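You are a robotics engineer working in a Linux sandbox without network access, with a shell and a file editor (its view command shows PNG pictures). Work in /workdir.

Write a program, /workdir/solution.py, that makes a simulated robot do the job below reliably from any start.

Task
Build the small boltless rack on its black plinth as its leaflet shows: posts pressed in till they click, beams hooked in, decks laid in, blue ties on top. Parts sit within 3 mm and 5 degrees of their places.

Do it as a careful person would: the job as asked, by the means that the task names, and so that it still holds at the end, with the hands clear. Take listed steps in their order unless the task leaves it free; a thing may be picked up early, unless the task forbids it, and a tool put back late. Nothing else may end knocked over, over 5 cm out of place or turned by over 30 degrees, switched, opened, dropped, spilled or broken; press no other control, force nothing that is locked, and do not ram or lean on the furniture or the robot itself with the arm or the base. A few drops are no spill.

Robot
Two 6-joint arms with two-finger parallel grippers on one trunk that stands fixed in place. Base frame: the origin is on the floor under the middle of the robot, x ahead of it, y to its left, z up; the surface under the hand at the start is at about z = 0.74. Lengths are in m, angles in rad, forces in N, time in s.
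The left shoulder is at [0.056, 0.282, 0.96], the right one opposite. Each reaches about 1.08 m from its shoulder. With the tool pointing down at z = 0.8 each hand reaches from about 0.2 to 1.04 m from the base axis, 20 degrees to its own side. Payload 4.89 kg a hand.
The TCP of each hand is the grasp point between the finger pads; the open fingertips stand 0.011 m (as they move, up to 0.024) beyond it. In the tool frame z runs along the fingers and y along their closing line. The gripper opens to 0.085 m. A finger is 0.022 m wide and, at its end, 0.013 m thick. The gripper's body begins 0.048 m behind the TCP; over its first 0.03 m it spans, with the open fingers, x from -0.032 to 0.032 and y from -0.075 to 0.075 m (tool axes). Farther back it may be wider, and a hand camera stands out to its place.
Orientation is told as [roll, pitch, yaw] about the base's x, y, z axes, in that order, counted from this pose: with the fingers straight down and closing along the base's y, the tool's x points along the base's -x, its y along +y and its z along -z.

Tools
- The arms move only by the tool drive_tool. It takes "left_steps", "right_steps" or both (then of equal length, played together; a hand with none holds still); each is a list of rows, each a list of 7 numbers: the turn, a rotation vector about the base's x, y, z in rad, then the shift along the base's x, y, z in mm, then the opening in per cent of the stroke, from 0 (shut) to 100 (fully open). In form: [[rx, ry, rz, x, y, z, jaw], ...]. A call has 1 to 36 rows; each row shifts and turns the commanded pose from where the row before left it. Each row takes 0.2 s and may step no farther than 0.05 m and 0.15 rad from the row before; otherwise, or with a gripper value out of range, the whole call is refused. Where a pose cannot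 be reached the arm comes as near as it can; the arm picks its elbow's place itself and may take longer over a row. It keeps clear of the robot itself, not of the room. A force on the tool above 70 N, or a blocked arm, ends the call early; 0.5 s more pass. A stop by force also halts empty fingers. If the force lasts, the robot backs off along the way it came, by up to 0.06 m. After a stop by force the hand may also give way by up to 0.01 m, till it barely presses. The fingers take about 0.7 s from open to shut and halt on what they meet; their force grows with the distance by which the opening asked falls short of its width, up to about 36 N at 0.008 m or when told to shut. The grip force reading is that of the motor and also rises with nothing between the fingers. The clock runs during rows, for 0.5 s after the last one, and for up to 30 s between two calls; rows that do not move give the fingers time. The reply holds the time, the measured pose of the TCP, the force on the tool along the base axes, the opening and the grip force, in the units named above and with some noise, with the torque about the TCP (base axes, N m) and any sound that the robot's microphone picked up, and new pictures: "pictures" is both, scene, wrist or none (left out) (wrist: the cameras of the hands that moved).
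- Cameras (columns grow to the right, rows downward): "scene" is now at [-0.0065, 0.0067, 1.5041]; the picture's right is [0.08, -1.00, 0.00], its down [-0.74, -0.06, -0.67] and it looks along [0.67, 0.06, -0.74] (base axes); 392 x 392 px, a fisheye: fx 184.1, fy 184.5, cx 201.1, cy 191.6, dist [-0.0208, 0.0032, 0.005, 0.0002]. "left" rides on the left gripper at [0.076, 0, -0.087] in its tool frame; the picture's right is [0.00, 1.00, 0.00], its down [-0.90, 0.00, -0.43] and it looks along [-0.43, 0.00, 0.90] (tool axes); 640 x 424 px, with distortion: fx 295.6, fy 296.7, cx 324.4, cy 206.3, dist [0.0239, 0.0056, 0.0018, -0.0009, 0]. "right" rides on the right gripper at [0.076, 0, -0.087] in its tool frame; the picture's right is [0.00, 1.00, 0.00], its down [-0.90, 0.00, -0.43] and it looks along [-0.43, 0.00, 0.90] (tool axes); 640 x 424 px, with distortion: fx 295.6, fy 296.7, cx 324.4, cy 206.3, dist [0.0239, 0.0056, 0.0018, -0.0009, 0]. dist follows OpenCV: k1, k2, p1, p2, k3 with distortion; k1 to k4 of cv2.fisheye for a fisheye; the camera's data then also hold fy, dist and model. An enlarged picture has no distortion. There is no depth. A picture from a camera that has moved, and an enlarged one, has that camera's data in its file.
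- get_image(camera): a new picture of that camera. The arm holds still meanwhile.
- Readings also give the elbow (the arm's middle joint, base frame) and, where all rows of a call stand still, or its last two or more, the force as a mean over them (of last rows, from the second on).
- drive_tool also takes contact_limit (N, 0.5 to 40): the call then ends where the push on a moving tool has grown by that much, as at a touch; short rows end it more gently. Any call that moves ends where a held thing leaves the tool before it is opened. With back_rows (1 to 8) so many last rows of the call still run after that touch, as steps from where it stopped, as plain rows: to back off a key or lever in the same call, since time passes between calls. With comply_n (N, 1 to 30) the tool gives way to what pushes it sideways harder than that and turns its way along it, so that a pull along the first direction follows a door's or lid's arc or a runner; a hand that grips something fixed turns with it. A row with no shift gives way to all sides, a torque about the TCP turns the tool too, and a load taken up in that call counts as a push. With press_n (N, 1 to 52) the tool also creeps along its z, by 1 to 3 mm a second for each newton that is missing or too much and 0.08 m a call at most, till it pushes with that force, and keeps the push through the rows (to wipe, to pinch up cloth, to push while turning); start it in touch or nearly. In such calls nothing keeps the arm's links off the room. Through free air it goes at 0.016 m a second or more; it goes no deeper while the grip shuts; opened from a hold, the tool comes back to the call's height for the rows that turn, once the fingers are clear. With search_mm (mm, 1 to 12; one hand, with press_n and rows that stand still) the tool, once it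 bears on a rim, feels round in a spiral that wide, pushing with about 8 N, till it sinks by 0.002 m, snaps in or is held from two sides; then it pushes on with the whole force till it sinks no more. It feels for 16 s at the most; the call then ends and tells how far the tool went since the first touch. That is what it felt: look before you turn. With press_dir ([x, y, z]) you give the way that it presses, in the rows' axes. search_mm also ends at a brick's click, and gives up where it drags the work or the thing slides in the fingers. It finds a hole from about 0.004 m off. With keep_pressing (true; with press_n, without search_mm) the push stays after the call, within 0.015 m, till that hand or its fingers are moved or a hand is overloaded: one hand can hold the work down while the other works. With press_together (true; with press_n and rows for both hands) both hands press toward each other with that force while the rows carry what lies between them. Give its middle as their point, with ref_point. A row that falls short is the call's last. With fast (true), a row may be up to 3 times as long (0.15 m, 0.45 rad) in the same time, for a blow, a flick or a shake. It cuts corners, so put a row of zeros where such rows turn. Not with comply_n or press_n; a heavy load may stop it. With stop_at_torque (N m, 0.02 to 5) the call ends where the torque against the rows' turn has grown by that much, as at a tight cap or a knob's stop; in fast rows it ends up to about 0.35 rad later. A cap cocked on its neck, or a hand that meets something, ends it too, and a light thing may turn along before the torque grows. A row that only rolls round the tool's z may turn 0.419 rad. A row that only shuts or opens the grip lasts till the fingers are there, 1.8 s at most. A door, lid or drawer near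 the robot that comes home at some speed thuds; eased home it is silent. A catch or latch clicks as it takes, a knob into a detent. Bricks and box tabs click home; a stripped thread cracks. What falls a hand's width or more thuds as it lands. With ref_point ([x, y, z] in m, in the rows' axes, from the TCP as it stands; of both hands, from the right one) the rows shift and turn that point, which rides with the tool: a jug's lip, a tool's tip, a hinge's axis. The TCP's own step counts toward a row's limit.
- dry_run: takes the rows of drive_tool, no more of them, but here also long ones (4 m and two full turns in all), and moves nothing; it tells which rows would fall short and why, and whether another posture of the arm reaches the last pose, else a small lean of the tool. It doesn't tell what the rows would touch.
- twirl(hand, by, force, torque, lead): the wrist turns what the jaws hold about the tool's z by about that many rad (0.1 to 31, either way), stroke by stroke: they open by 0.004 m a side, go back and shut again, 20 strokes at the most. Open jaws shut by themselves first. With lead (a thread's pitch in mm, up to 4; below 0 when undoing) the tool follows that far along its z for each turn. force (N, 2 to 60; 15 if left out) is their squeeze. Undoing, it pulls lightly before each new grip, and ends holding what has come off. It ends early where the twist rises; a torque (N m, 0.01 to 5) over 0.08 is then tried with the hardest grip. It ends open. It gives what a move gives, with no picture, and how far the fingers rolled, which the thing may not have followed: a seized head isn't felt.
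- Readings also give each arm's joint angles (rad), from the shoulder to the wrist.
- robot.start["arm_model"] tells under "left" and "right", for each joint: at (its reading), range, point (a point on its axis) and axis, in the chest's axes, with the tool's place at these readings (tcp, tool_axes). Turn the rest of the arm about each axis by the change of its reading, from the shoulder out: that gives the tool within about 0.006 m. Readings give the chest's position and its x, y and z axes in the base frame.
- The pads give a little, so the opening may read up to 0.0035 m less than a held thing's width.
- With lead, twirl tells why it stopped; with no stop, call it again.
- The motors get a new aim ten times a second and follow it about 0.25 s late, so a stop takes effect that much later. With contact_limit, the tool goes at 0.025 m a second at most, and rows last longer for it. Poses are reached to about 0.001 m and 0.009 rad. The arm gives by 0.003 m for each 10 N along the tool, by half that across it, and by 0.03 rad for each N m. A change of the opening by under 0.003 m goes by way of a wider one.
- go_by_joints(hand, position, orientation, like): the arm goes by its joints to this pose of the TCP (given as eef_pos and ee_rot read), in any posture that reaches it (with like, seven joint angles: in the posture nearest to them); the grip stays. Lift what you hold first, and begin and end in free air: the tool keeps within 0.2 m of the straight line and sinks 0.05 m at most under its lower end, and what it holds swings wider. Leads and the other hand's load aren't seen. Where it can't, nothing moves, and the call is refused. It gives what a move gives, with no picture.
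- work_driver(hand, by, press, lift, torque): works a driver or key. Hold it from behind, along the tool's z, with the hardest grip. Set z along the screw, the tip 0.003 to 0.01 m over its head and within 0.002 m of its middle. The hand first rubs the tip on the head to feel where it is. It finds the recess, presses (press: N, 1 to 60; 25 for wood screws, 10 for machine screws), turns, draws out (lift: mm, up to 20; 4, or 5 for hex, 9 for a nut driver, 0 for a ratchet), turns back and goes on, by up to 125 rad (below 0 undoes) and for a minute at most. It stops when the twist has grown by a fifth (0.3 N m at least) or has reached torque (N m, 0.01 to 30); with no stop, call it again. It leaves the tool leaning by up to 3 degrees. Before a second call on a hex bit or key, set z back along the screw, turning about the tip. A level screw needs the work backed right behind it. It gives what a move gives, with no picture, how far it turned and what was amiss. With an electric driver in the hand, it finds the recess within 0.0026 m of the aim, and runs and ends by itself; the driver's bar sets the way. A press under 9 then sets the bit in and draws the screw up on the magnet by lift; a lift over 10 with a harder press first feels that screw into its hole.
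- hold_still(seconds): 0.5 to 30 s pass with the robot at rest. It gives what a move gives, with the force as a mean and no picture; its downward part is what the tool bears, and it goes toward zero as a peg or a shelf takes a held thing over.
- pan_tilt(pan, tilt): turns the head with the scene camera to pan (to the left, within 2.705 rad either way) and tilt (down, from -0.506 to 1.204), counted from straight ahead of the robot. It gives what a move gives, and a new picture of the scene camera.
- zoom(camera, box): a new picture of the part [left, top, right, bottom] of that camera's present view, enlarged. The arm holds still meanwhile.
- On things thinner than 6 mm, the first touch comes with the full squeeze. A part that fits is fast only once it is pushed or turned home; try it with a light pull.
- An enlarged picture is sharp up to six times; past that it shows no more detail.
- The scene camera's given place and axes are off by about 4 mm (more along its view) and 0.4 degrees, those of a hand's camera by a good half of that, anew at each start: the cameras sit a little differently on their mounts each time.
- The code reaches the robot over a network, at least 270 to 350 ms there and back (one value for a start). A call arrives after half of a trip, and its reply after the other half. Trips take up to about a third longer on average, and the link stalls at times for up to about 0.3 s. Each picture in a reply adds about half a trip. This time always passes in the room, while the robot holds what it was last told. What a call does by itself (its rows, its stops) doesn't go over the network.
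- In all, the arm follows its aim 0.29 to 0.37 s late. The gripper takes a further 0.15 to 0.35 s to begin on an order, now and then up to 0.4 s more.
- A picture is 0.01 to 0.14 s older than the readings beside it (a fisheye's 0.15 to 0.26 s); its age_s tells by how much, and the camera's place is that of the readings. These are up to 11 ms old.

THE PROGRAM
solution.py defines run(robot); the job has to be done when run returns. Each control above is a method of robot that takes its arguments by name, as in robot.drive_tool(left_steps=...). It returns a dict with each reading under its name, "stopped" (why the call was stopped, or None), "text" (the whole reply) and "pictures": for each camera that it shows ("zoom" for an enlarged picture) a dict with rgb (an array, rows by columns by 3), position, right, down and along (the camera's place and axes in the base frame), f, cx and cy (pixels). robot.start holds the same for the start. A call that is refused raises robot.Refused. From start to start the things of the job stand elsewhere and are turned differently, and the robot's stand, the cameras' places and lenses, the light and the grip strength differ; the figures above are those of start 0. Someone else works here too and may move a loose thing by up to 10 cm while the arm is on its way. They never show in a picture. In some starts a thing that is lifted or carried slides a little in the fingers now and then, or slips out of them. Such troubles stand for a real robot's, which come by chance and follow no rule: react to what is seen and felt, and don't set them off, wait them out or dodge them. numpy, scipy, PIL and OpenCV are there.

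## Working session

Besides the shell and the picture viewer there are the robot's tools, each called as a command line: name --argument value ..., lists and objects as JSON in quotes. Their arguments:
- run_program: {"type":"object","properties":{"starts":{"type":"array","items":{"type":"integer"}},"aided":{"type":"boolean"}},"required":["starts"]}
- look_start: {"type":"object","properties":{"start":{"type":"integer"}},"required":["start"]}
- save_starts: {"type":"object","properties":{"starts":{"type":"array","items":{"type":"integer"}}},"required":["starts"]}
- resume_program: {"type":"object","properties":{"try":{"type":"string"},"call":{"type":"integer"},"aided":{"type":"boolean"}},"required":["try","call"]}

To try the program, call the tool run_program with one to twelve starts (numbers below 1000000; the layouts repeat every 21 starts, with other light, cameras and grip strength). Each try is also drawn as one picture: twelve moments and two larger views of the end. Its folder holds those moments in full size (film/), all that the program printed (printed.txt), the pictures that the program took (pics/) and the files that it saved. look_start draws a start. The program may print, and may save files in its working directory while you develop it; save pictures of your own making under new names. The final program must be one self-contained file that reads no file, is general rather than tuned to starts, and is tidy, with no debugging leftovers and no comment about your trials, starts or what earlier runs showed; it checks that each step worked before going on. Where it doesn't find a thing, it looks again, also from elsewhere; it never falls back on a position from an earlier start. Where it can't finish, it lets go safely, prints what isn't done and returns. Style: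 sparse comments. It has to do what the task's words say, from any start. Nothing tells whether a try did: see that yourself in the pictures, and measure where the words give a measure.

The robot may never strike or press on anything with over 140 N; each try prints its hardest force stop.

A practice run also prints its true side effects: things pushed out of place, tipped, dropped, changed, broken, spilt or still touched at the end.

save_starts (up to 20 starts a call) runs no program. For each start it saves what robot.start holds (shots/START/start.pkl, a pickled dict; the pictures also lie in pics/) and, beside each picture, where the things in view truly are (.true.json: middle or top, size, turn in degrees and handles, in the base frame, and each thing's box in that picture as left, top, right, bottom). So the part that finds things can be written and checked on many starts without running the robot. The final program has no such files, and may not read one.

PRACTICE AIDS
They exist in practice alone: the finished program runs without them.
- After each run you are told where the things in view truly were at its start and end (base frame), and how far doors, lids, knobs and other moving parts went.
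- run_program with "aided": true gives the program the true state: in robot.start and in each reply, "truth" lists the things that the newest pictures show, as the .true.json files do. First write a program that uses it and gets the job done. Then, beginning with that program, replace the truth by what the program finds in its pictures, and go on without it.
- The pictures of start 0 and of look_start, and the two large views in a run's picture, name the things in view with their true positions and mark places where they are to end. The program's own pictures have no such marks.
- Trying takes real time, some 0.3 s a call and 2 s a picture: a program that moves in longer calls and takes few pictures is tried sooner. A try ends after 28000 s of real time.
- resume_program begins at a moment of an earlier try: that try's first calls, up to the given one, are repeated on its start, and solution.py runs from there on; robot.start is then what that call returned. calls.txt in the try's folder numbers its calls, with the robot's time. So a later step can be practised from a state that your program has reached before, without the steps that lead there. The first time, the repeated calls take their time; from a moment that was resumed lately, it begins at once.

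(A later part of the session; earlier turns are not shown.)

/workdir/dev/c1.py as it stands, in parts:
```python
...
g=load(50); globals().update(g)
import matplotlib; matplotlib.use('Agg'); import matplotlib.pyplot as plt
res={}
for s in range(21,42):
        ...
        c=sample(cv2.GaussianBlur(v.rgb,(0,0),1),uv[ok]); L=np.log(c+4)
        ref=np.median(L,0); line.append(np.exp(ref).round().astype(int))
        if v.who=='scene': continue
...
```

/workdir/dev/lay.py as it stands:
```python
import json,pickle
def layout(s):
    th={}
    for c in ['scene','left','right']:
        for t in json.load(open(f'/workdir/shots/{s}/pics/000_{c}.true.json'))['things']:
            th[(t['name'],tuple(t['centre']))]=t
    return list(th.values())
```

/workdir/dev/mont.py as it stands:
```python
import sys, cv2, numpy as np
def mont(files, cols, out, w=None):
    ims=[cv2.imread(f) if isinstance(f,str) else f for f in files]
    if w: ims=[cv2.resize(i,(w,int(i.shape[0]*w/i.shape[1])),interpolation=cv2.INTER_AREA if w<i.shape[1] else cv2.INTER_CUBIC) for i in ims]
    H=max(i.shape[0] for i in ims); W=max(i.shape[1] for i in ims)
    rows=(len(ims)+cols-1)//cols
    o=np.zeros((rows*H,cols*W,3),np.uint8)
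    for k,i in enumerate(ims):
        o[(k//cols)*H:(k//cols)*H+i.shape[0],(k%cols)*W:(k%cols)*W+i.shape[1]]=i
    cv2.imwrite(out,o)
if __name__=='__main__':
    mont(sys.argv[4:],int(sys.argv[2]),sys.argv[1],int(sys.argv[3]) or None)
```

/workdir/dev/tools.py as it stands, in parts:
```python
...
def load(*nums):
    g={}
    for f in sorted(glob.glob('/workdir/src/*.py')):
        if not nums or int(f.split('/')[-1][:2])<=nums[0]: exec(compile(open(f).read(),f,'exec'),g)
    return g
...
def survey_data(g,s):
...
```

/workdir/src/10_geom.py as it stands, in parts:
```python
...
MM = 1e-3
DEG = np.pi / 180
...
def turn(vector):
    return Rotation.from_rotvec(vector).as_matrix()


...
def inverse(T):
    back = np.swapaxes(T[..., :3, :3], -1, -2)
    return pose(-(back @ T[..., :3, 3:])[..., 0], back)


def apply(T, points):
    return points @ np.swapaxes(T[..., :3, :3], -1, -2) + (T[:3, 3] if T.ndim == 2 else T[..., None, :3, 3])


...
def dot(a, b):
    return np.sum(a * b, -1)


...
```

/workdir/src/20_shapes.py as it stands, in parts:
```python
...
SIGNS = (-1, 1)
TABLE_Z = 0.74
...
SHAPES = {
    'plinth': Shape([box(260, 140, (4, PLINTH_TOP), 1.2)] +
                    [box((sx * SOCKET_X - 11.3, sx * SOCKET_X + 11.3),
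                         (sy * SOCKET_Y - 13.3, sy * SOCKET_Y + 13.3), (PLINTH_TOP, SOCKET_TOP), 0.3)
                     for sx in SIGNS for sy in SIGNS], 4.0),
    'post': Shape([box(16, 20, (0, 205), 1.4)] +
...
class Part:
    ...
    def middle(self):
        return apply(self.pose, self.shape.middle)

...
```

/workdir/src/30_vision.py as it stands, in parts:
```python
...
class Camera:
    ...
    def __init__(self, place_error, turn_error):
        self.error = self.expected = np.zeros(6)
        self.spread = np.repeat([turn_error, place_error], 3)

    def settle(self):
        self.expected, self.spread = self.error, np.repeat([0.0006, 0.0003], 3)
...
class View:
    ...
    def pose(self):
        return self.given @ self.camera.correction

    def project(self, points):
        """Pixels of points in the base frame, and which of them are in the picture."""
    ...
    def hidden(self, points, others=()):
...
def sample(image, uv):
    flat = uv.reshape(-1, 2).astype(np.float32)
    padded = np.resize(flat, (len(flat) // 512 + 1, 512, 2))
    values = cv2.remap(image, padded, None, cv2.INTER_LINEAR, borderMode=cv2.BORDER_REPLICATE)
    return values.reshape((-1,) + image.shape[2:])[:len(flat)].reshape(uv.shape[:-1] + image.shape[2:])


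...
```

View /workdir/dev/m.png

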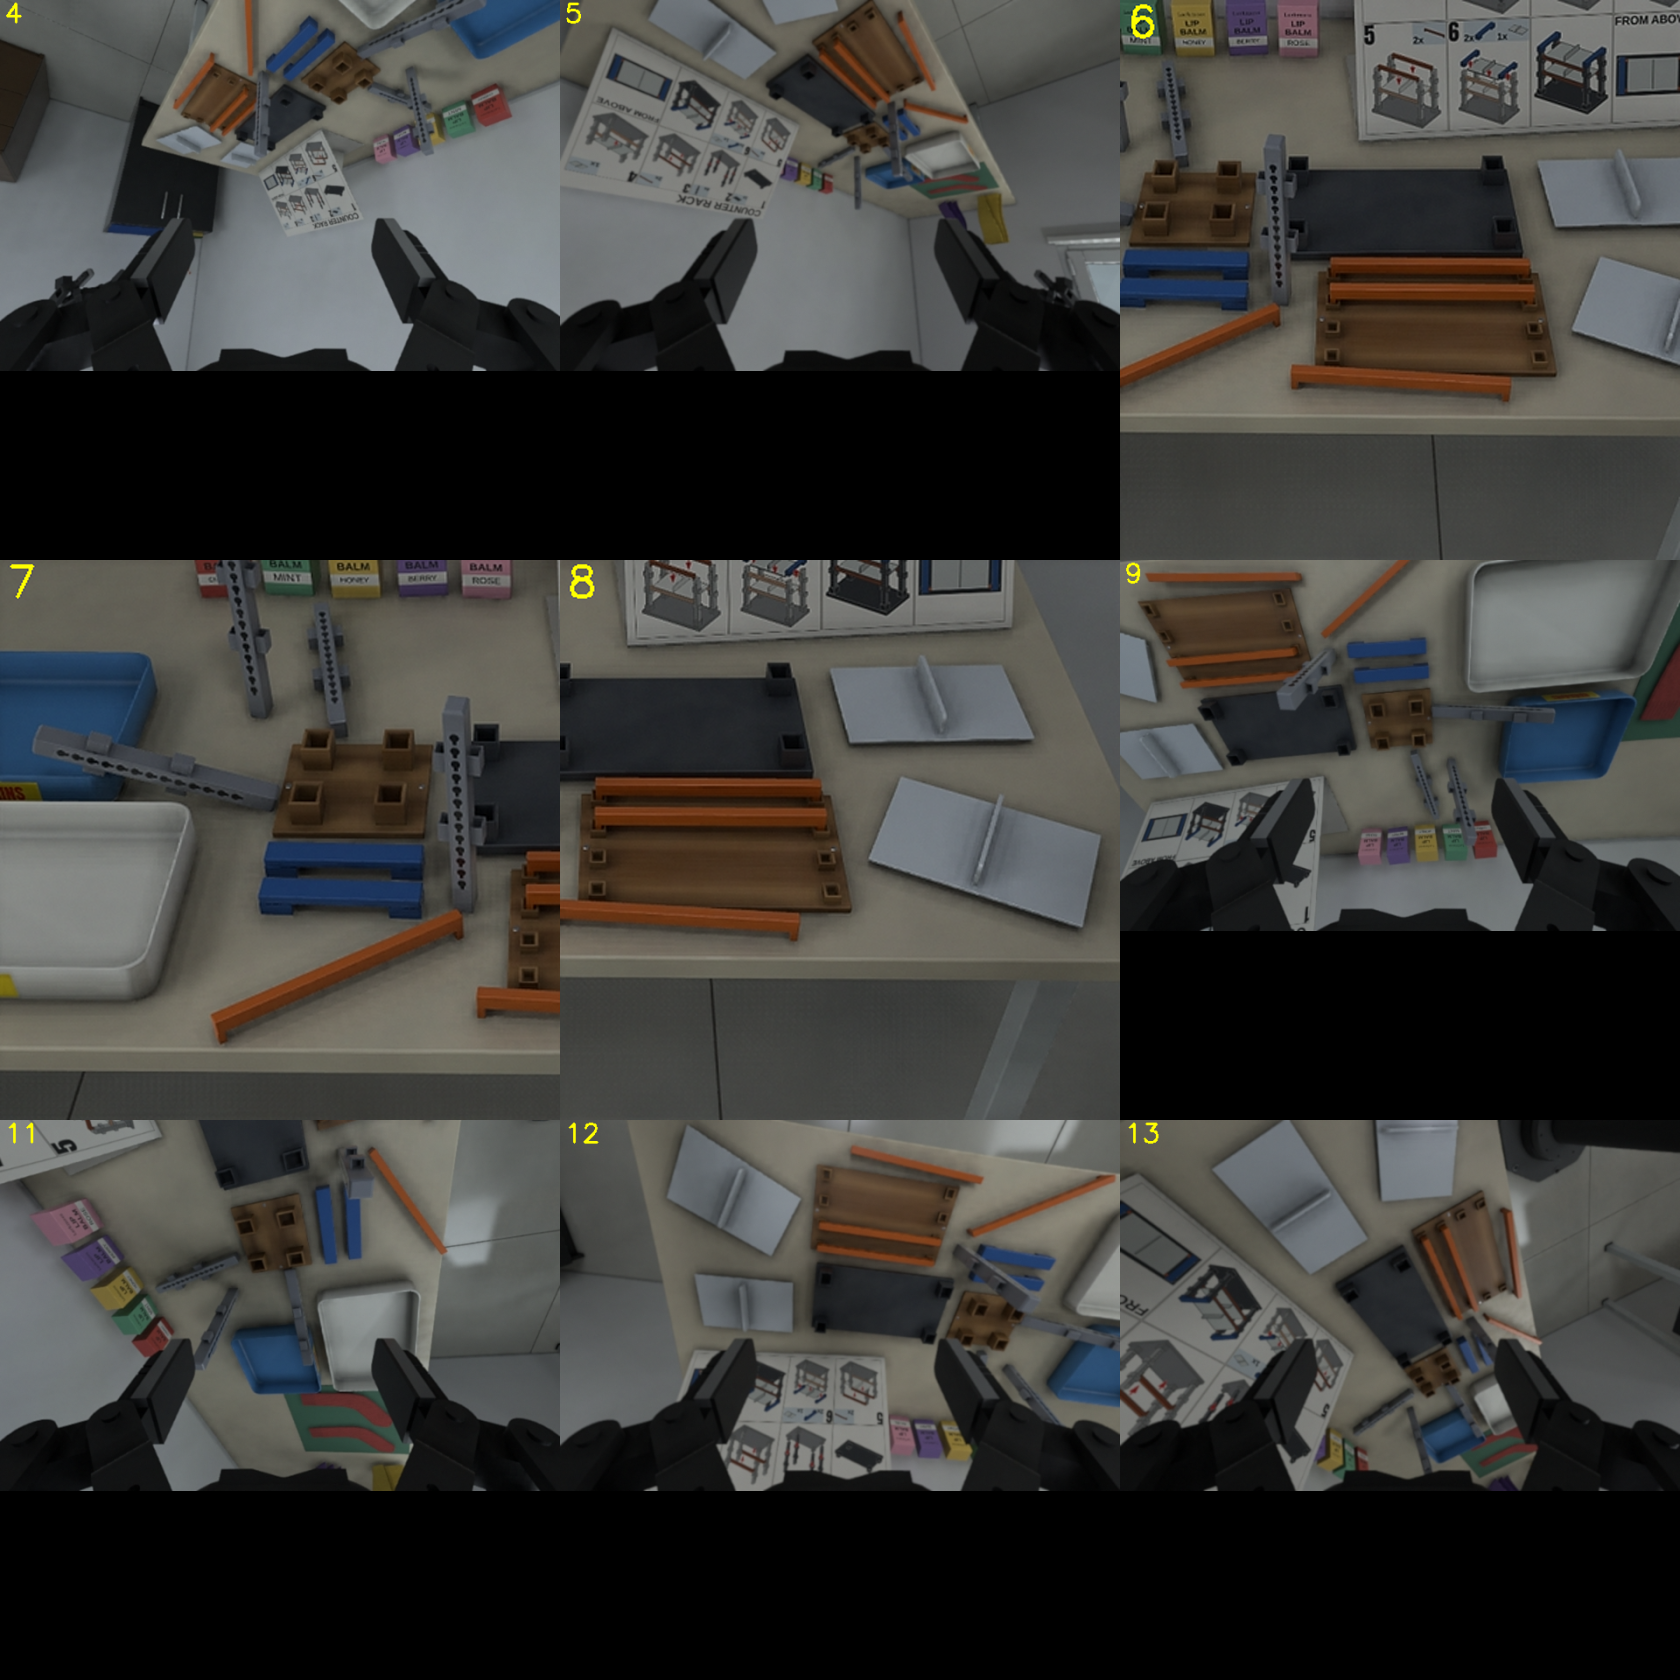

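```bash
cd /workdir/dev; python3 - <<'E'
s=open('c1.py').read()
s=s.replace("import matplotlib; matplotlib.use('Agg'); import matplotlib.pyplot as plt\n","")
s=s[:s.index('fig,ax=')]
s=s.replace("ref=np.median(L,0);","f=np.c_[L[:,0]-L[:,1],L[:,2]-L[:,1],L.mean(1)/4]; ref=np.median(L[cdist(f[None,(cdist(f[::5],f)<0.04).sum(1).argmax()*5],f)[0]<0.04],0);")
s+='''
im=np.full((700,1400,3),255,np.uint8)
cols=dict(ground=(0,200,200),plinth=(0,0,0),post=(0,160,0),beam=(0,100,255),deck=(255,0,255),tie=(255,0,0))
for k,c in res.items():
    c=np.concatenate(c); f=np.c_[c[:,0]-c[:,1],c[:,2]-c[:,1],c.mean(1)]
    print(k,np.percentile(f,[5,25,50,75,95],axis=0).T.round(2).tolist())
    f=f[np.random.choice(len(f),2500)]
    for a,b,l in f:
        cv2.circle(im,(int(350+a*300),int(350-b*300)),1,cols[k],-1); cv2.circle(im,(int(1050+(b-a)*400),int(200-l*300)),1,cols[k],-1)
cv2.imwrite('m.png',im)
'''
open('c1.py','w').write(s)
E
python3 c1.py
```

```text
21 [114 104  86] [121 110  92] [101  92  77] [98 91 76] [112 105  88] [114 106  87] [123 114  95] [122 114  94]
22 [125 115  98] [132 122 106] [126 117 101] [122 115  98] [126 119 104] [133 123 105] [137 127 108] [118 108  92]
23 [134 120 102] [138 125 107] [98 88 75] [122 110  93] [127 115  98] [148 138 121] [149 140 123] [148 138 120]
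24 [129 122 107] [109 103  90] [103  97  85] [127 113  95] [136 120 101] [118 113 103] [120 115 105] [119 114 103]
25 [113 106  89] [116 108  92] [101  94  80] [123 117  99] [122 117  99] [120 115  98] [121 117 100] [115 110  94]
26 [ 96 100  99] [94 98 97] [92 96 94] [103 101  96] [107 105 100] [111 110  99] [112 111 101] [110 109  99]
27 [105 101  86] [111 106  91] [106 101  87] [109 100  84] [93 86 73] [86 83 70] [109 103  85] [106 102  86]
28 [99 97 91] [105 103  98] [116 113 108] [104  98  90] [110 103  95] [112 107  99] [113 108 100] [110 105  97]
29 [99 98 90] [106 105  96] [91 91 83] [105 102  91] [104 101  91] [106 103  93] [109 106  95] [103 100  90]
30 [122 111  94] [124 113  97] [112 102  86] [118 103  87] [123 108  93] [99 91 77] [102  94  79] [98 90 76]
31 [151 133 104] [168 148 115] [148 130 101] [120 113  94] [138 130 110] [104  96  80] [141 126  99] [102  94  79]
32 [125 113  95] [120 108  91] [120 108  91] [96 91 78] [119 114  99] [112 101  85] [115 104  87] [110 101  85]
33 [107 101  87] [105  99  86] [93 88 77] [100  99  89] [94 93 84] [113 108  97] [121 117 104] [113 109  98]
34 [98 95 85] [103 100  90] [85 82 73] [101  98  86] [104 101  90] [114 116 108] [115 118 109] [107 109 102]
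35 [88 83 70] [82 77 65] [92 86 74] [89 82 69] [106  99  84] [109 103  88] [110 104  88] [112 106  90]
36 [130 121 112] [129 121 112] [125 117 108] [116 112 101] [126 121 110] [131 128 116] [132 128 116] [134 131 119]
37 [93 86 72] [102  94  80] [87 81 68] [94 91 81] [94 91 81] [96 92 80] [93 89 78] [99 95 83]
38 [93 90 78] [98 96 83] [98 95 82] [96 93 82] [97 94 83] [100  96  82] [101  97  83] [97 93 80]
39 [118 112  95] [118 111  95] [124 117 101] [104  92  76] [117 103  86] [127 115  97] [128 115  97] [124 112  95]
40 [145 145 133] [146 147 136] [126 126 116] [123 120 107] [144 142 127] [131 129 116] [128 127 114] [132 130 116]
41 [106  99  89] [105  99  88] [101  95  85] [106  96  85] [109  99  88] [107 101  91] [110 105  94] [103  97  87]
ground [[-0.03, -0.01, 0.0, 0.03, 0.31], [-0.31, -0.02, -0.0, 0.01, 0.06], [-1.03, -0.43, -0.1, 0.04, 0.21]]
plinth [[-0.11, -0.1, -0.09, -0.08, -0.06], [0.15, 0.17, 0.18, 0.19, 0.21], [-1.04, -0.9, -0.85, -0.8, -0.7]]
beam [[0.38, 0.54, 0.59, 0.62, 0.64], [-0.74, -0.64, -0.55, -0.39, -0.11], [-0.78, -0.51, -0.43, -0.33, 0.01]]
deck [[-0.1, -0.09, -0.08, -0.08, -0.07], [0.13, 0.15, 0.15, 0.16, 0.17], [-0.28, -0.02, 0.12, 0.22, 0.34]]
tie [[-0.59, -0.53, -0.46, -0.35, -0.13], [0.3, 0.52, 0.59, 0.62, 0.64], [-0.73, -0.52, -0.41, -0.25, 0.1]]
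post [[-0.08, -0.06, -0.05, -0.03, 0.0], [0.07, 0.12, 0.14, 0.16, 0.19], [-1.06, -0.69, -0.5, -0.32, -0.06]]
```

View /workdir/dev/m.png

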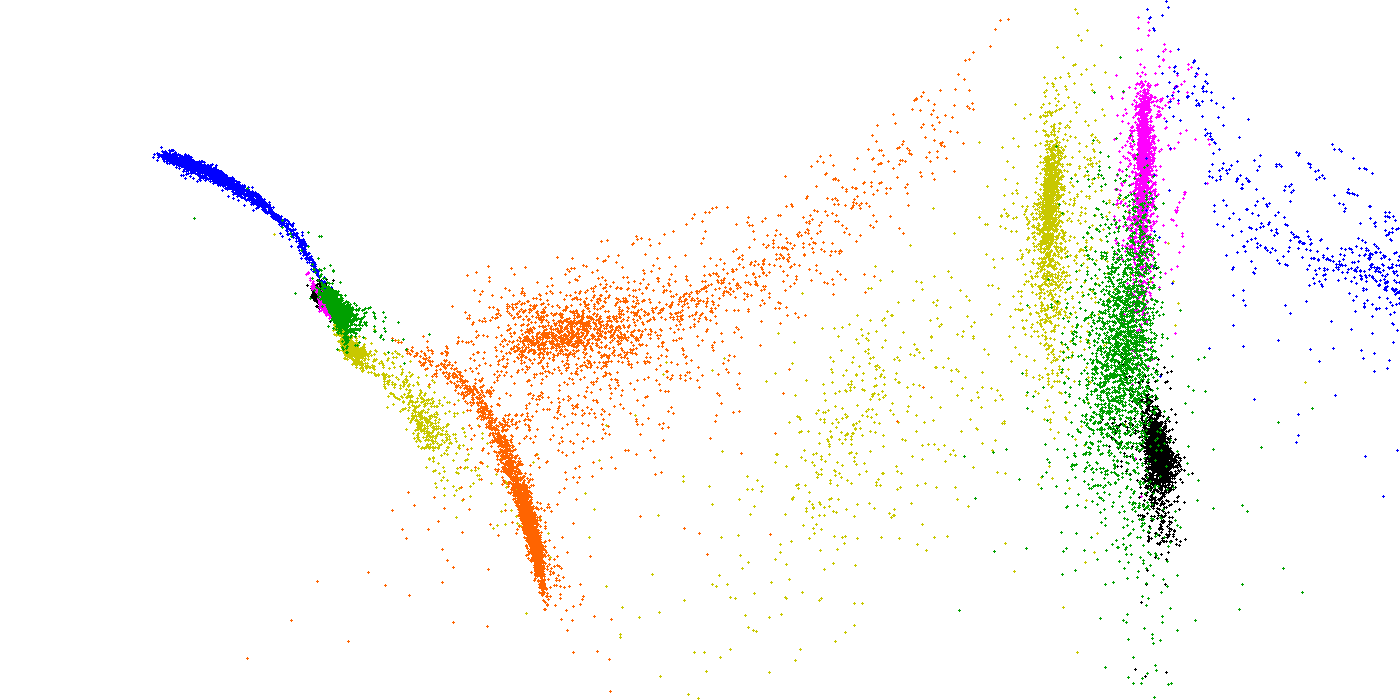

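```bash
cd /workdir; cat > src/70_find.py <<'E'


# ---------------------------------------------------------------- finding the parts

KINDS = list(SHAPES)
VOXEL = 5 * MM
WORK_LOW, WORK_HIGH = np.array([0.5, -0.56, TABLE_Z + 2 * MM]), np.array([1.2, 0.64, TABLE_Z + 0.22])


def grid(*axes):
    return np.stack(np.meshgrid(*axes, indexing='ij'), -1)


def ramp(value, zero, one):
    return np.clip((value - zero) / (one - zero), 0, 1)


def tones(rgb):
    logs = np.log(rgb + 4)
    return np.stack([logs[..., 0] - logs[..., 1], logs[..., 2] - logs[..., 1], logs.mean(-1)], -1)


def table_tone(views):
    """The commonest colour of the work surface."""
    spots = grid(np.arange(0.6, 1.1, 0.015), np.arange(-0.42, 0.35, 0.015), [TABLE_Z]).reshape(-1, 3)
    found = []
    for view in views:
        uv, inside = view.project(spots)
        found.append(tones(sample(cv2.blur(view.rgb, (3, 3)), uv[inside & ~view.hidden(spots)])))
    found = np.concatenate(found)
    alike = cdist(found[::20] / [1, 1, 6], found / [1, 1, 6]) < 0.04
    return np.median(found[alike[alike.sum(1).argmax()]], 0)


def likeness(view, rgb):
    """How much each colour looks like each kind of part."""
    red, blue, light = np.moveaxis(tones(rgb) - view.camera.table_tone.astype(np.float32), -1, 0)
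    grey = ramp(blue - red, 0.07, 0.15) * ramp(blue - red, 0.5, 0.35)
    return np.stack([grey * ramp(light, -0.4, -0.6), grey * ramp(light, 0.35, 0.05), ramp(red, 0.33, 0.45),
                     grey * ramp(light, -0.6, -0.35), ramp(blue, 0.3, 0.45)], -1)


def ring(axis, radii, places):
    around = np.roll(np.eye(3), -axis, 0)
    return np.array([p * around[0] + s * r * around[1 + i] for p in places for s in SIGNS for i, r in enumerate(radii)])


def frame_of(x, y, z):
    return np.r_[grid([-x, x], np.linspace(-y, y, 4), [z]).reshape(-1, 3), grid(np.linspace(-x, x, 5), [-y, y], [z]).reshape(-1, 3)]


CORES = {
    'plinth': (frame_of(120, 60, 16), frame_of(142, 82, 16)),
    'deck': (np.r_[frame_of(82, 49, 11), frame_of(40, 25, 11)], frame_of(100, 67, 11)),
    'post': (np.outer(np.linspace(6, 199, 18), Z), np.r_[ring(2, (22, 22), np.linspace(10, 195, 5)), np.outer([-14, 219] * 2, Z)]),
    'beam': (np.outer(np.linspace(-97, 97, 18), X) + 20 * Z,
             np.r_[ring(0, (15, 20), np.linspace(-80, 80, 5)), np.outer([-112, 112] * 2, X)] + 20 * Z),
    'tie': (np.outer(np.linspace(-60, 60, 14), Y) + 14 * Z,
            np.r_[ring(1, (22, 21), np.linspace(-55, 55, 5)), np.outer([-76, 76] * 2, Y)] + 14 * Z),
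}
LONG_AXES = {'post': Z, 'beam': X, 'tie': Y, 'deck': X, 'plinth': X}


class Votes:
    """For each voxel over the table, the share of the views in which it has the colour of each kind of part."""

    def __init__(self, views, low=WORK_LOW, high=WORK_HIGH):
        cells = grid(*(np.arange(a + 1.5 * VOXEL, b + 2 * VOXEL, 4 * VOXEL) for a, b in zip(low, high)))
        fine = grid(*[(np.arange(4) - 1.5) * VOXEL] * 3).reshape(-1, 3)
        coarse = cells.reshape(-1, 3)
        total, weight = np.zeros((len(coarse), 64, len(KINDS)), np.float32), np.full((len(coarse), 64, 1), 0.3, np.float32)
        for view in views:
            share = 1 / sum(np.allclose(view.given[:3, 3], v.given[:3, 3], atol=0.02) and v.fisheye == view.fisheye for v in views) ** 0.5
            seen = view.project(coarse)[1]
            seen[seen] = ~view.hidden(coarse[seen])
            uv, inside = view.project(coarse[seen, None] + fine)
            u, v = np.moveaxis(np.clip(uv + 0.5, 0, view.size - 1).astype(int), -1, 0)
            total[seen] += likeness(view, cv2.GaussianBlur(view.rgb, (0, 0), 0.7))[v, u] * (share * inside[..., None])
            weight[seen] += share * inside[..., None]
        votes = (total / weight).reshape(cells.shape[:3] + (4, 4, 4, -1)).transpose(6, 0, 3, 1, 4, 2, 5)
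        self.low, self.votes = low, dict(zip(KINDS, votes.reshape(-1, *4 * np.array(cells.shape[:3])) ** 2))

    def score(self, kind, poses):
        inner, outer = (ndimage.map_coordinates(self.votes[kind], ((apply(poses, p * MM) - self.low) / VOXEL).T, order=1)
                        for p in CORES[kind])
        return np.sqrt(inner).mean(0) ** 2 - 0.7 * outer.mean(0)

    def guesses(self, kind, count, rng):
        """The poses in which this kind of part best fills the votes."""
        shape, inner, votes = SHAPES[kind], CORES[kind][0] * MM, self.votes[kind]
        flat = kind in ('plinth', 'deck')
        standing_out = np.maximum(votes - ndimage.uniform_filter(votes, 13) * (not flat), 0) ** 3
        if kind != 'post':
            standing_out[:, :, 8:] *= 0.05
        tries = 30000
        seeds = np.array(np.unravel_index(np.searchsorted(np.cumsum(standing_out, dtype=float), rng.random(tries) * standing_out.sum(dtype=float) * 0.99999), votes.shape)).T
        tilts = rng.choice([0, 0, 90, 90, *range(55, 90, 5)], tries) * DEG * (kind == 'post')
        R = turn(np.outer(rng.uniform(0, 2 * np.pi, tries), Z)) @ turn(np.outer(tilts, X))
        poses = pose(self.low + seeds * VOXEL - (R @ inner[rng.integers(len(inner), size=tries), :, None])[..., 0], R)
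        if flat:
            poses[:, 2, 3] = np.where((rng.random(tries) < 0.8) | (kind == 'plinth'), TABLE_Z, poses[:, 2, 3])
        freedom = np.array([0, 0, 1, 1, 1, 0] if kind == 'plinth' else [1, 1, 1, 1, 1, 1])
        for keep, size in ((160, 1), (160, 1), (80, 1), (80, 0.6), (50, 0.6), (50, 0.4), (30, 0.4), (30, 0.25), (30, 0.15)):
            poses = poses[self.best_apart(kind, poses, keep, 0.012)]
            steps = rng.normal(size=(len(poses), 40, 6)) * (rng.random((len(poses), 40, 6)) < 0.5) * freedom * size
            steps[:, 0] = 0
            axis = poses[:, None, :3, :3] @ LONG_AXES[kind]
            spin = 0.07 * steps[..., :3]
            spin -= axis * dot(axis, spin)[..., None] * (not flat)
            shift = 0.005 * steps[..., 3:] + 0.012 * axis * dot(axis, steps[..., 3:])[..., None]
            R = turn(spin.reshape(-1, 3)) @ np.repeat(poses[:, :3, :3], 40, 0)
            tried = pose((apply(poses, shape.middle[None]) + shift).reshape(-1, 3) - R @ shape.middle, R)
            poses = tried[self.score(kind, tried).reshape(-1, 40).argmax(1) + 40 * np.arange(len(poses))]
        return poses[self.best_apart(kind, poses, count, 0.02)]

    def best_apart(self, kind, poses, count, apart):
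        order = np.argsort(-self.score(kind, poses))[:3000]
        axes = poses[order, :3, :3] @ LONG_AXES[kind]
        middles = apply(poses[order], SHAPES[kind].middle[None])[:, 0]
        kept, left = [], np.ones(len(order), bool)
        while left.any() and len(kept) < count:
            i = left.argmax()
            kept.append(order[i])
            away = middles - middles[i]
            away -= 0.8 * np.outer(away @ axes[i], axes[i])
            left &= np.linalg.norm(away, axis=1) + 0.05 * np.linalg.norm(np.cross(axes, axes[i]), axis=1) > apart
        return kept
E
python3 - <<'E'
s=open('/workdir/src/30_vision.py').read()
s=s.replace("""        self.spread = np.repeat([turn_error, place_error], 3)
""","""        self.spread = np.repeat([turn_error, place_error], 3)
        self.table_tone = None
""")
open('/workdir/src/30_vision.py','w').write(s)
E
cat > dev/f1.py <<'E'
from tools import *
g=load(70); globals().update(g)
rng=np.random.default_rng(0)
for s in map(int,sys.argv[1:]):
    V,cams,parts,tr=survey_data(g,s); V=V[4:]
    for c in cams.values(): c.table_tone=table_tone([v for v in V if v.camera is c])
    t=time.time(); out=[]
    pl=[p for p in parts if p.kind=='plinth'][0]
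    for n,c in cams.items():
        vt=Votes([v for v in V if v.camera is c],WORK_LOW+8*MM*Z,np.r_[WORK_HIGH[:2],0.755])
        T=vt.guesses('plinth',1,rng); out.append('%s %.2f %s'%(n,vt.score('plinth',T)[0],np.round((T[0,:2,3]-pl.pose[:2,3])*1000)))
    print('==',s,out,'%.1f'%(time.time()-t)); t=time.time()
    vt=Votes(V); print('votes %.1f'%(time.time()-t))
    for k in KINDS[1:]:
        t=time.time(); T=vt.guesses(k,8,rng); sc=vt.score(k,T); out=[]
        for Ti,x in zip(T,sc):
            m=apply(Ti,SHAPES[k].middle); d=min((np.linalg.norm(p.middle-m),np.degrees(np.arccos(min(1,abs((p.pose[:3,:3]@LONG_AXES[k])@(Ti[:3,:3]@LONG_AXES[k])))))) for p in parts if p.kind==k)
            out.append('%.2f(%d,%d)'%(x,d[0]*1000,d[1]))
        print(' ',k,*out,'%.1f'%(time.time()-t))
E
cd dev; python3 f1.py 21 24 29 37
```

```text
== 21 ['scene 0.65 [-33.  12.]', 'left 0.82 [-4.  6.]', 'right 0.69 [ 2. -4.]'] 1.6
votes 3.4
  post 0.71(7,0) 0.71(13,0) 0.65(215,83) 0.63(14,2) 0.63(11,0) 0.61(251,2) 0.61(162,89) 0.60(191,86) 0.7
  beam 0.66(10,0) 0.57(7,0) 0.56(5,1) 0.46(599,24) 0.42(6,0) 0.41(18,2) 0.39(27,0) 0.38(28,0) 0.5
  deck 0.82(1,2) 0.76(2,2) 0.69(548,87) 0.64(14,19) 0.64(655,84) 0.62(592,83) 0.61(675,74) 0.61(18,2) 0.9
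  tie 0.65(495,74) 0.65(525,85) 0.63(491,80) 0.62(507,85) 0.61(519,27) 0.60(521,75) 0.59(535,83) 0.57(12,1) 0.6
== 24 ['scene 0.69 [-5.  7.]', 'left 0.64 [-4.  1.]', 'right 0.55 [-2. -0.]'] 1.4
votes 3.2
  post 0.77(3,0) 0.75(1,0) 0.74(9,0) 0.71(100,20) 0.67(14,5) 0.66(93,14) 0.66(51,36) 0.61(150,55) 0.4
  beam 0.78(9,0) 0.75(7,0) 0.75(10,0) 0.74(9,2) 0.41(435,46) 0.34(448,58) 0.28(106,8) 0.26(19,15) 0.3
  deck 0.84(5,4) 0.66(12,10) 0.63(269,54) 0.60(15,12) 0.59(280,51) 0.57(10,22) 0.57(585,46) 0.56(274,57) 0.4
  tie 0.65(4,2) 0.62(15,0) 0.57(419,58) 0.55(404,61) 0.54(370,2) 0.54(419,56) 0.54(401,26) 0.52(407,51) 0.3
== 29 ['scene 0.58 [ 2. -2.]', 'left 0.71 [-3.  5.]', 'right 0.80 [-6. -3.]'] 1.0
votes 3.1
  post 0.85(3,1) 0.79(4,0) 0.79(9,84) 0.76(224,84) 0.73(11,86) 0.71(244,89) 0.69(23,83) 0.69(5,0) 0.5
  beam 0.80(6,0) 0.79(1,1) 0.78(4,1) 0.62(1,1) 0.42(428,78) 0.40(469,50) 0.39(512,60) 0.39(422,58) 0.4
  deck 0.90(2,0) 0.84(2,2) 0.77(16,15) 0.65(12,10) 0.64(499,82) 0.62(8,12) 0.60(20,16) 0.59(236,86) 0.5
  tie 0.78(5,3) 0.72(458,7) 0.72(414,5) 0.68(4,3) 0.66(443,85) 0.66(443,1) 0.63(455,80) 0.63(367,13) 0.4
== 37 ['scene 0.64 [-15.  15.]', 'left 0.83 [1. 4.]', 'right 0.77 [ 7. -3.]'] 1.4
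votes 4.3
  post 0.80(3,1) 0.80(5,1) 0.76(9,1) 0.73(175,86) 0.69(4,19) 0.65(221,61) 0.64(170,85) 0.63(213,89) 0.7
  beam 0.80(6,0) 0.78(7,0) 0.78(6,0) 0.68(8,1) 0.44(606,34) 0.42(71,1) 0.41(617,52) 0.39(548,66) 0.6
  deck 0.87(3,1) 0.83(5,2) 0.65(590,84) 0.65(16,12) 0.64(6,21) 0.62(251,10) 0.61(257,6) 0.61(17,14) 0.8
  tie 0.72(412,10) 0.72(433,11) 0.63(395,16) 0.58(477,14) 0.57(416,8) 0.56(369,9) 0.55(449,58) 0.55(375,31) 0.5
```

```bash
cd /workdir/dev; cat > f2.py <<'E'
from tools import *
g=load(70); globals().update(g)
ims=[]
for a in sys.argv[1:]:
    s,k=map(int,a.split(':'))
    V,cams,parts,tr=survey_data(g,s)
    for c in cams.values(): c.table_tone=table_tone([v for v in V[4:] if v.camera is c])
    v=V[k]; L=likeness(v,cv2.GaussianBlur(v.rgb,(0,0),0.7))
    t=tones(cv2.GaussianBlur(v.rgb,(0,0),0.7))-v.camera.table_tone
    for q in tr:
        if 'tray' in q['name']:
            uv,ok=v.project(np.array(q['centre'])+np.random.uniform(-.06,.06,(100,3))*[1,1,0]); 
            if ok.any(): print(a,q['name'],np.percentile(sample(t.astype(np.float32),uv[ok]),[10,50,90],axis=0).T.round(2).tolist())
    ims+=[(255*(v.rgb[:,:,::-1]/255)**.7).astype(np.uint8),(255*L[...,[0,1,3]]).astype(np.uint8),(255*np.dstack([L[...,4],0*L[...,0],L[...,2]])).astype(np.uint8)]
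mont(ims,3,'m.png',450)
E
python3 f2.py 21:9 21:6 24:9 37:11
```

```text
21:9 white tray [[-0.02, -0.02, -0.02], [0.06, 0.07, 0.07], [0.53, 0.58, 0.64]]
21:9 blue tray [[-0.59, -0.55, -0.48], [0.45, 0.47, 0.49], [-0.71, -0.58, -0.48]]
24:9 white tray [[-0.04, -0.04, -0.04], [0.08, 0.09, 0.09], [0.31, 0.42, 0.44]]
24:9 blue tray [[-0.53, -0.05, -0.02], [0.1, 0.13, 0.45], [-1.23, -0.8, -0.26]]
37:11 white tray [[-0.04, -0.04, -0.03], [0.09, 0.09, 0.1], [-1.24, 0.53, 0.6]]
37:11 blue tray [[-0.56, -0.48, -0.05], [0.16, 0.45, 0.47], [-0.61, -0.42, -0.36]]
```

View /workdir/dev/m.png

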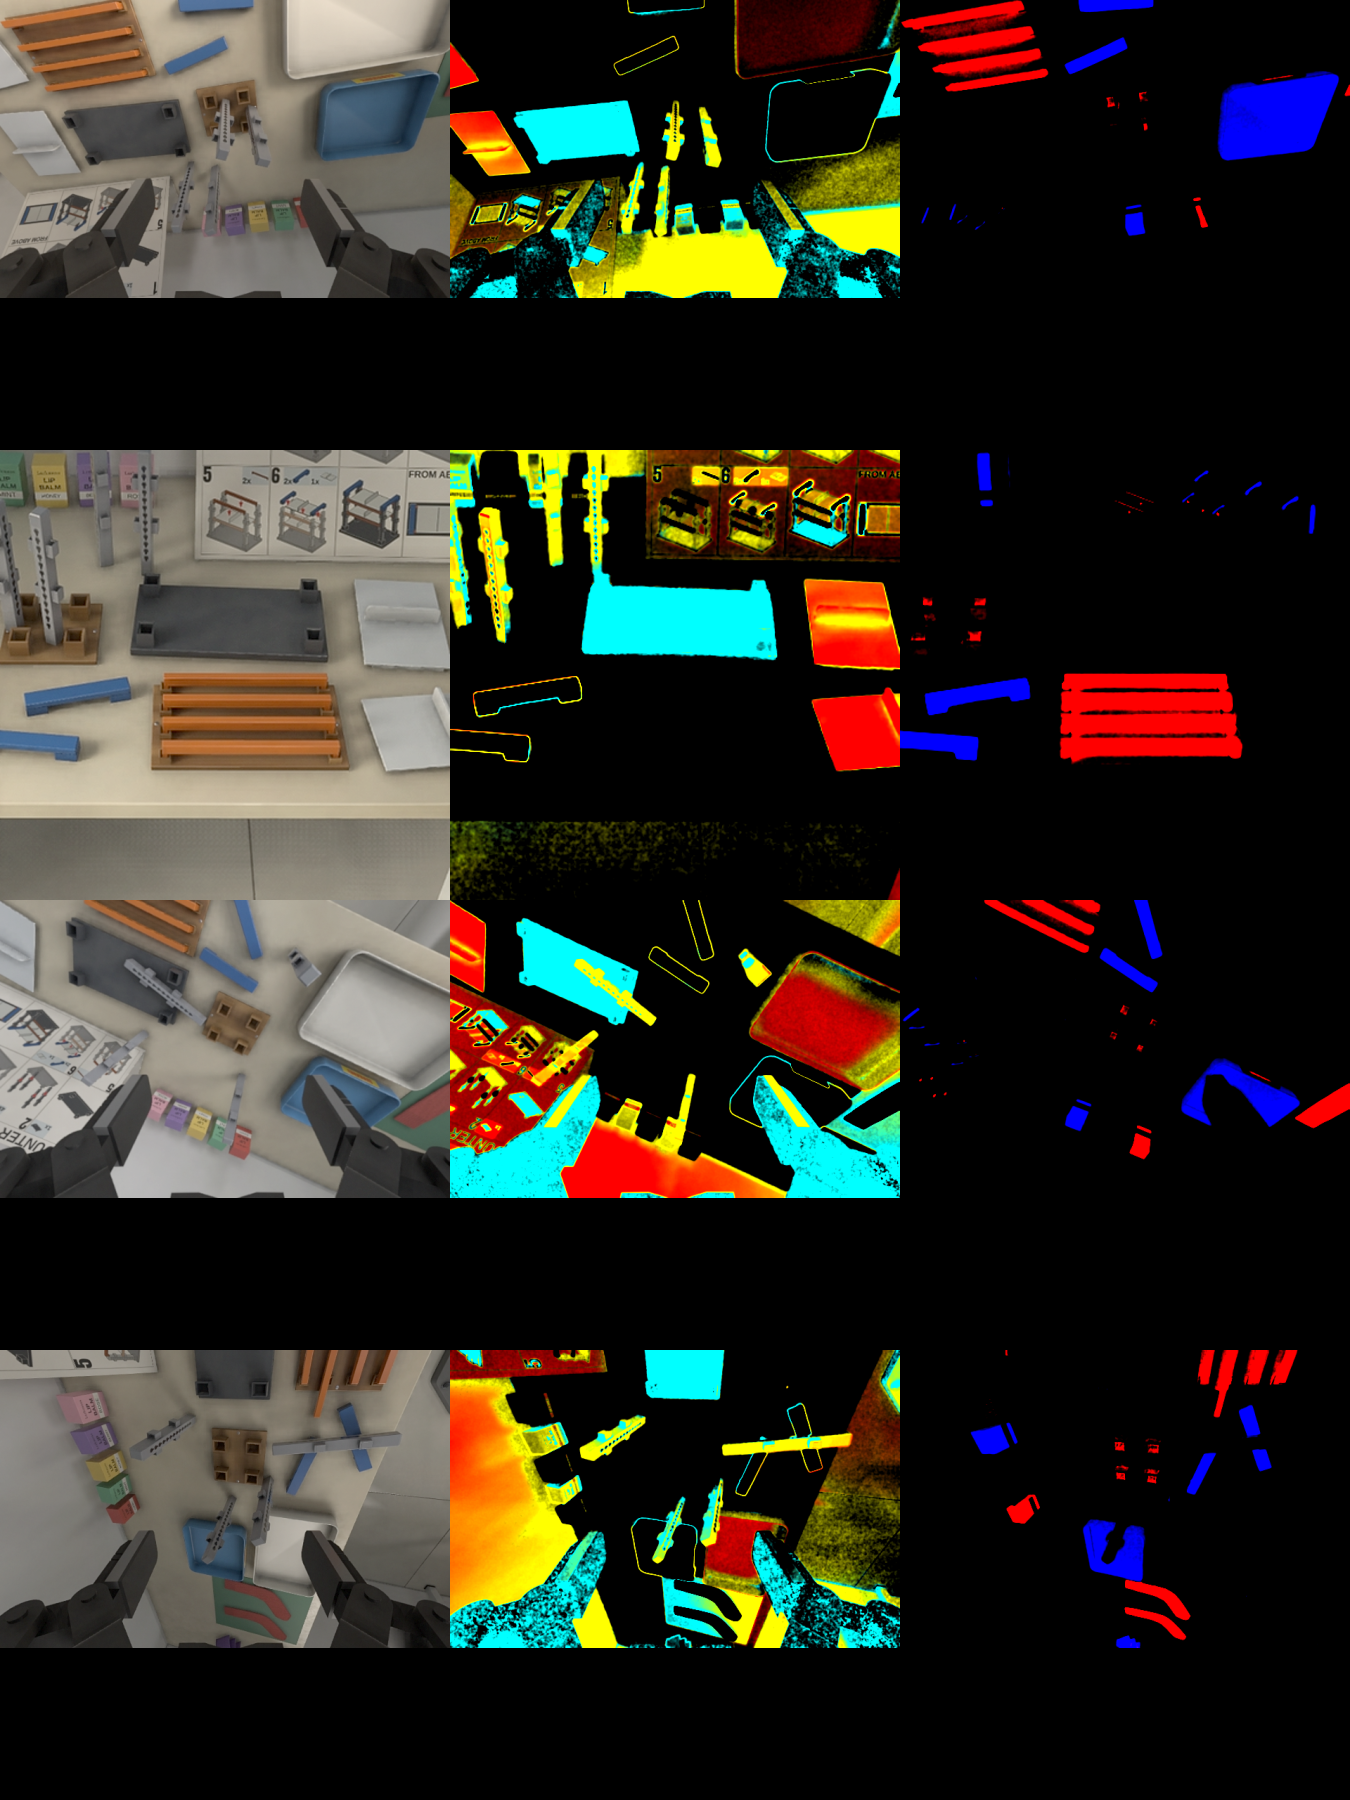

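```bash
cd /workdir; python3 - <<'E'
s=open('src/70_find.py').read()
s=s.replace("""    return np.stack([grey * ramp(light, -0.4, -0.6), grey * ramp(light, 0.35, 0.05), ramp(red, 0.33, 0.45),
                     grey * ramp(light, -0.6, -0.35), ramp(blue, 0.3, 0.45)], -1)""",
"""    return np.stack([grey * ramp(light, -0.4, -0.6), grey * ramp(light, 0.35, 0.05) * ramp(light, -1.4, -0.6),
                     ramp(red, 0.33, 0.45), grey * ramp(light, -0.6, -0.35),
                     ramp(blue, 0.25, 0.4) * ramp(blue + 0.6 * red, 0.12, 0.25)], -1)""")
a=s.index('def ring('); b=s.index('LONG_AXES =')
s=s[:a]+'''def rod(axis, middle, length, girths):
    """Points (mm) along a slim part, and rows of points beside it and beyond its ends."""
    along, *across = np.roll(np.eye(3), -axis, 0)
    rows = [np.outer(np.linspace(-0.4, 0.4, 5) * length, along) + s * g * a for s in SIGNS for g, a in zip(girths, across)]
    ends = np.outer([-1, -1, 1, 1, 1], along) * (length / 2 + 11)
    return middle + np.outer(np.linspace(-0.48, 0.48, 16) * length, along), middle + np.array(rows + [ends])


def plate(length, width, height):
    """Points (mm) within the rim of a flat part, and rows of points round it."""
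    line = np.linspace(-0.8, 0.8, 5)
    rim = np.array([np.c_[line, s + 0 * line, 0 * line][:, order] for s in SIGNS for order in ([0, 1, 2], [1, 0, 2])])
    half = np.array([length, width, 0]) / 2
    return np.concatenate([*rim * (half - 6), *rim[:, ::2] * half / 2]) + height * Z, rim * (half + 7) + height * Z


CORES = {'plinth': plate(260, 140, 14), 'deck': plate(180, 114, 10), 'post': rod(2, 102.5 * Z, 205, (22, 22)),
         'beam': rod(0, 20 * Z, 203, (15, 20)), 'tie': rod(1, 14 * Z, 130, (22, 21))}
'''+s[b:]
s=s.replace("""((apply(poses, p * MM) - self.low) / VOXEL).T, order=1)
                        for p in CORES[kind])
        return np.sqrt(inner).mean(0) ** 2 - 0.7 * outer.mean(0)""","""((apply(poses, p.reshape(-1, 3) * MM) - self.low) / VOXEL).T, order=1)
                        for p in CORES[kind])
        sides = outer.reshape(-1, 5, len(poses)).mean(1)
        return np.sqrt(inner).mean(0) ** 2 - 0.6 * sides.mean(0) - 0.3 * sides.max(0)""")
open('src/70_find.py','w').write(s)
E
cd dev; python3 f1.py 21 24 29 37; python3 - <<'E'
from tools import *
g=load(50); globals().update(g)
R={}
for s in range(21,42):
    V,cams,parts,tr=survey_data(g,s); P=[p for p in parts if p.kind=='plinth'][0].pose
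    for p in parts: R.setdefault(p.kind,[]).append(apply(inverse(P)@p.pose,p.shape.points)); R.setdefault('w'+p.kind,[]).append(apply(p.pose,p.shape.points))
for k,v in R.items(): v=np.concatenate(v); print(k,v.min(0),v.max(0))
E
```

```text
== 21 ['scene 0.48 [-29.  12.]', 'left 0.72 [-1.  1.]', 'right 0.59 [ 2. -1.]'] 2.1
votes 7.8
  post 0.59(7,0) 0.58(16,0) 0.56(8,1) 0.52(9,0) 0.45(366,77) 0.43(250,4) 0.42(356,69) 0.41(297,70) 0.6
  beam 0.50(12,2) 0.46(6,3) 0.44(7,0) 0.41(7,9) 0.35(5,6) 0.32(31,1) 0.29(21,0) 0.29(731,88) 0.5
  deck 0.77(3,1) 0.68(2,1) 0.52(16,9) 0.51(8,13) 0.49(23,3) 0.43(15,16) 0.43(14,15) 0.39(6,28) 0.6
  tie 0.52(8,3) 0.50(12,0) 0.49(426,7) 0.49(384,11) 0.47(4,1) 0.47(447,8) 0.43(371,9) 0.42(375,16) 0.4
== 24 ['scene 0.53 [-5.  8.]', 'left 0.46 [-5.  1.]', 'right 0.43 [ 2. -4.]'] 1.7
votes 3.2
  post 0.63(6,0) 0.60(3,0) 0.59(3,0) 0.57(3,0) 0.49(11,8) 0.44(267,81) 0.43(505,76) 0.41(408,71) 0.3
  beam 0.77(11,1) 0.74(10,0) 0.69(7,1) 0.67(7,1) 0.36(410,50) 0.25(9,15) 0.24(92,7) 0.22(78,6) 0.3
  deck 0.75(4,0) 0.54(14,15) 0.43(12,29) 0.40(275,55) 0.39(6,25) 0.38(270,58) 0.38(237,40) 0.36(244,79) 0.4
  tie 0.61(2,0) 0.55(15,0) 0.54(425,86) 0.44(5,13) 0.25(435,64) 0.24(55,56) 0.19(430,29) 0.18(448,46) 0.3
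== 29 ['scene 0.47 [ 8. -0.]', 'left 0.57 [-1.  1.]', 'right 0.71 [-4. -1.]'] 2.0
votes 3.0
  post 0.73(6,1) 0.68(5,0) 0.66(3,87) 0.64(14,86) 0.59(3,0) 0.52(28,82) 0.46(294,30) 0.44(325,81) 0.6
  beam 0.73(2,0) 0.70(6,0) 0.68(2,2) 0.58(2,1) 0.36(420,79) 0.35(462,89) 0.34(425,49) 0.34(491,46) 0.4
  deck 0.86(2,0) 0.80(2,0) 0.62(13,16) 0.56(16,13) 0.56(27,15) 0.56(12,12) 0.54(10,16) 0.49(15,16) 0.6
  tie 0.75(6,4) 0.61(4,1) 0.47(384,9) 0.47(471,8) 0.43(435,12) 0.39(390,14) 0.39(465,20) 0.35(394,7) 0.4
== 37 ['scene 0.52 [-8.  9.]', 'left 0.73 [ 0. -1.]', 'right 0.69 [4. 3.]'] 1.6
votes 4.5
  post 0.71(7,1) 0.69(4,0) 0.68(12,2) 0.60(4,17) 0.53(687,87) 0.46(614,85) 0.45(560,89) 0.45(577,87) 0.6
  beam 0.73(5,2) 0.62(6,0) 0.62(5,2) 0.55(10,0) 0.39(69,0) 0.34(631,54) 0.33(32,0) 0.32(652,88) 0.5
  deck 0.81(2,0) 0.74(1,1) 0.50(24,2) 0.48(224,7) 0.47(26,6) 0.46(11,20) 0.45(235,5) 0.44(15,28) 0.6
  tie 0.49(447,1) 0.47(373,10) 0.43(14,4) 0.41(5,1) 0.40(447,3) 0.37(377,33) 0.37(368,13) 0.35(449,12) 0.5
plinth [-0.13  -0.07   0.004] [0.13  0.07  0.038]
wplinth [ 0.582 -0.324  0.742] [1.023 0.209 0.776]
beam [-0.303 -0.314  0.002] [0.179 0.113 0.037]
wbeam [ 0.469 -0.387  0.74 ] [1.003 0.33  0.775]
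deck [ 0.134 -0.331  0.002] [0.409 0.161 0.037]
wdeck [ 0.301 -0.542  0.74 ] [1.02  0.151 0.775]
tie [-0.426 -0.294  0.002] [-0.11   0.213  0.023]
wtie [ 0.604 -0.042  0.74 ] [1.097 0.479 0.761]
post [-0.419 -0.302 -0.   ] [-0.001  0.296  0.214]
wpost [ 0.6   -0.059  0.738] [1.159 0.386 0.952]
```

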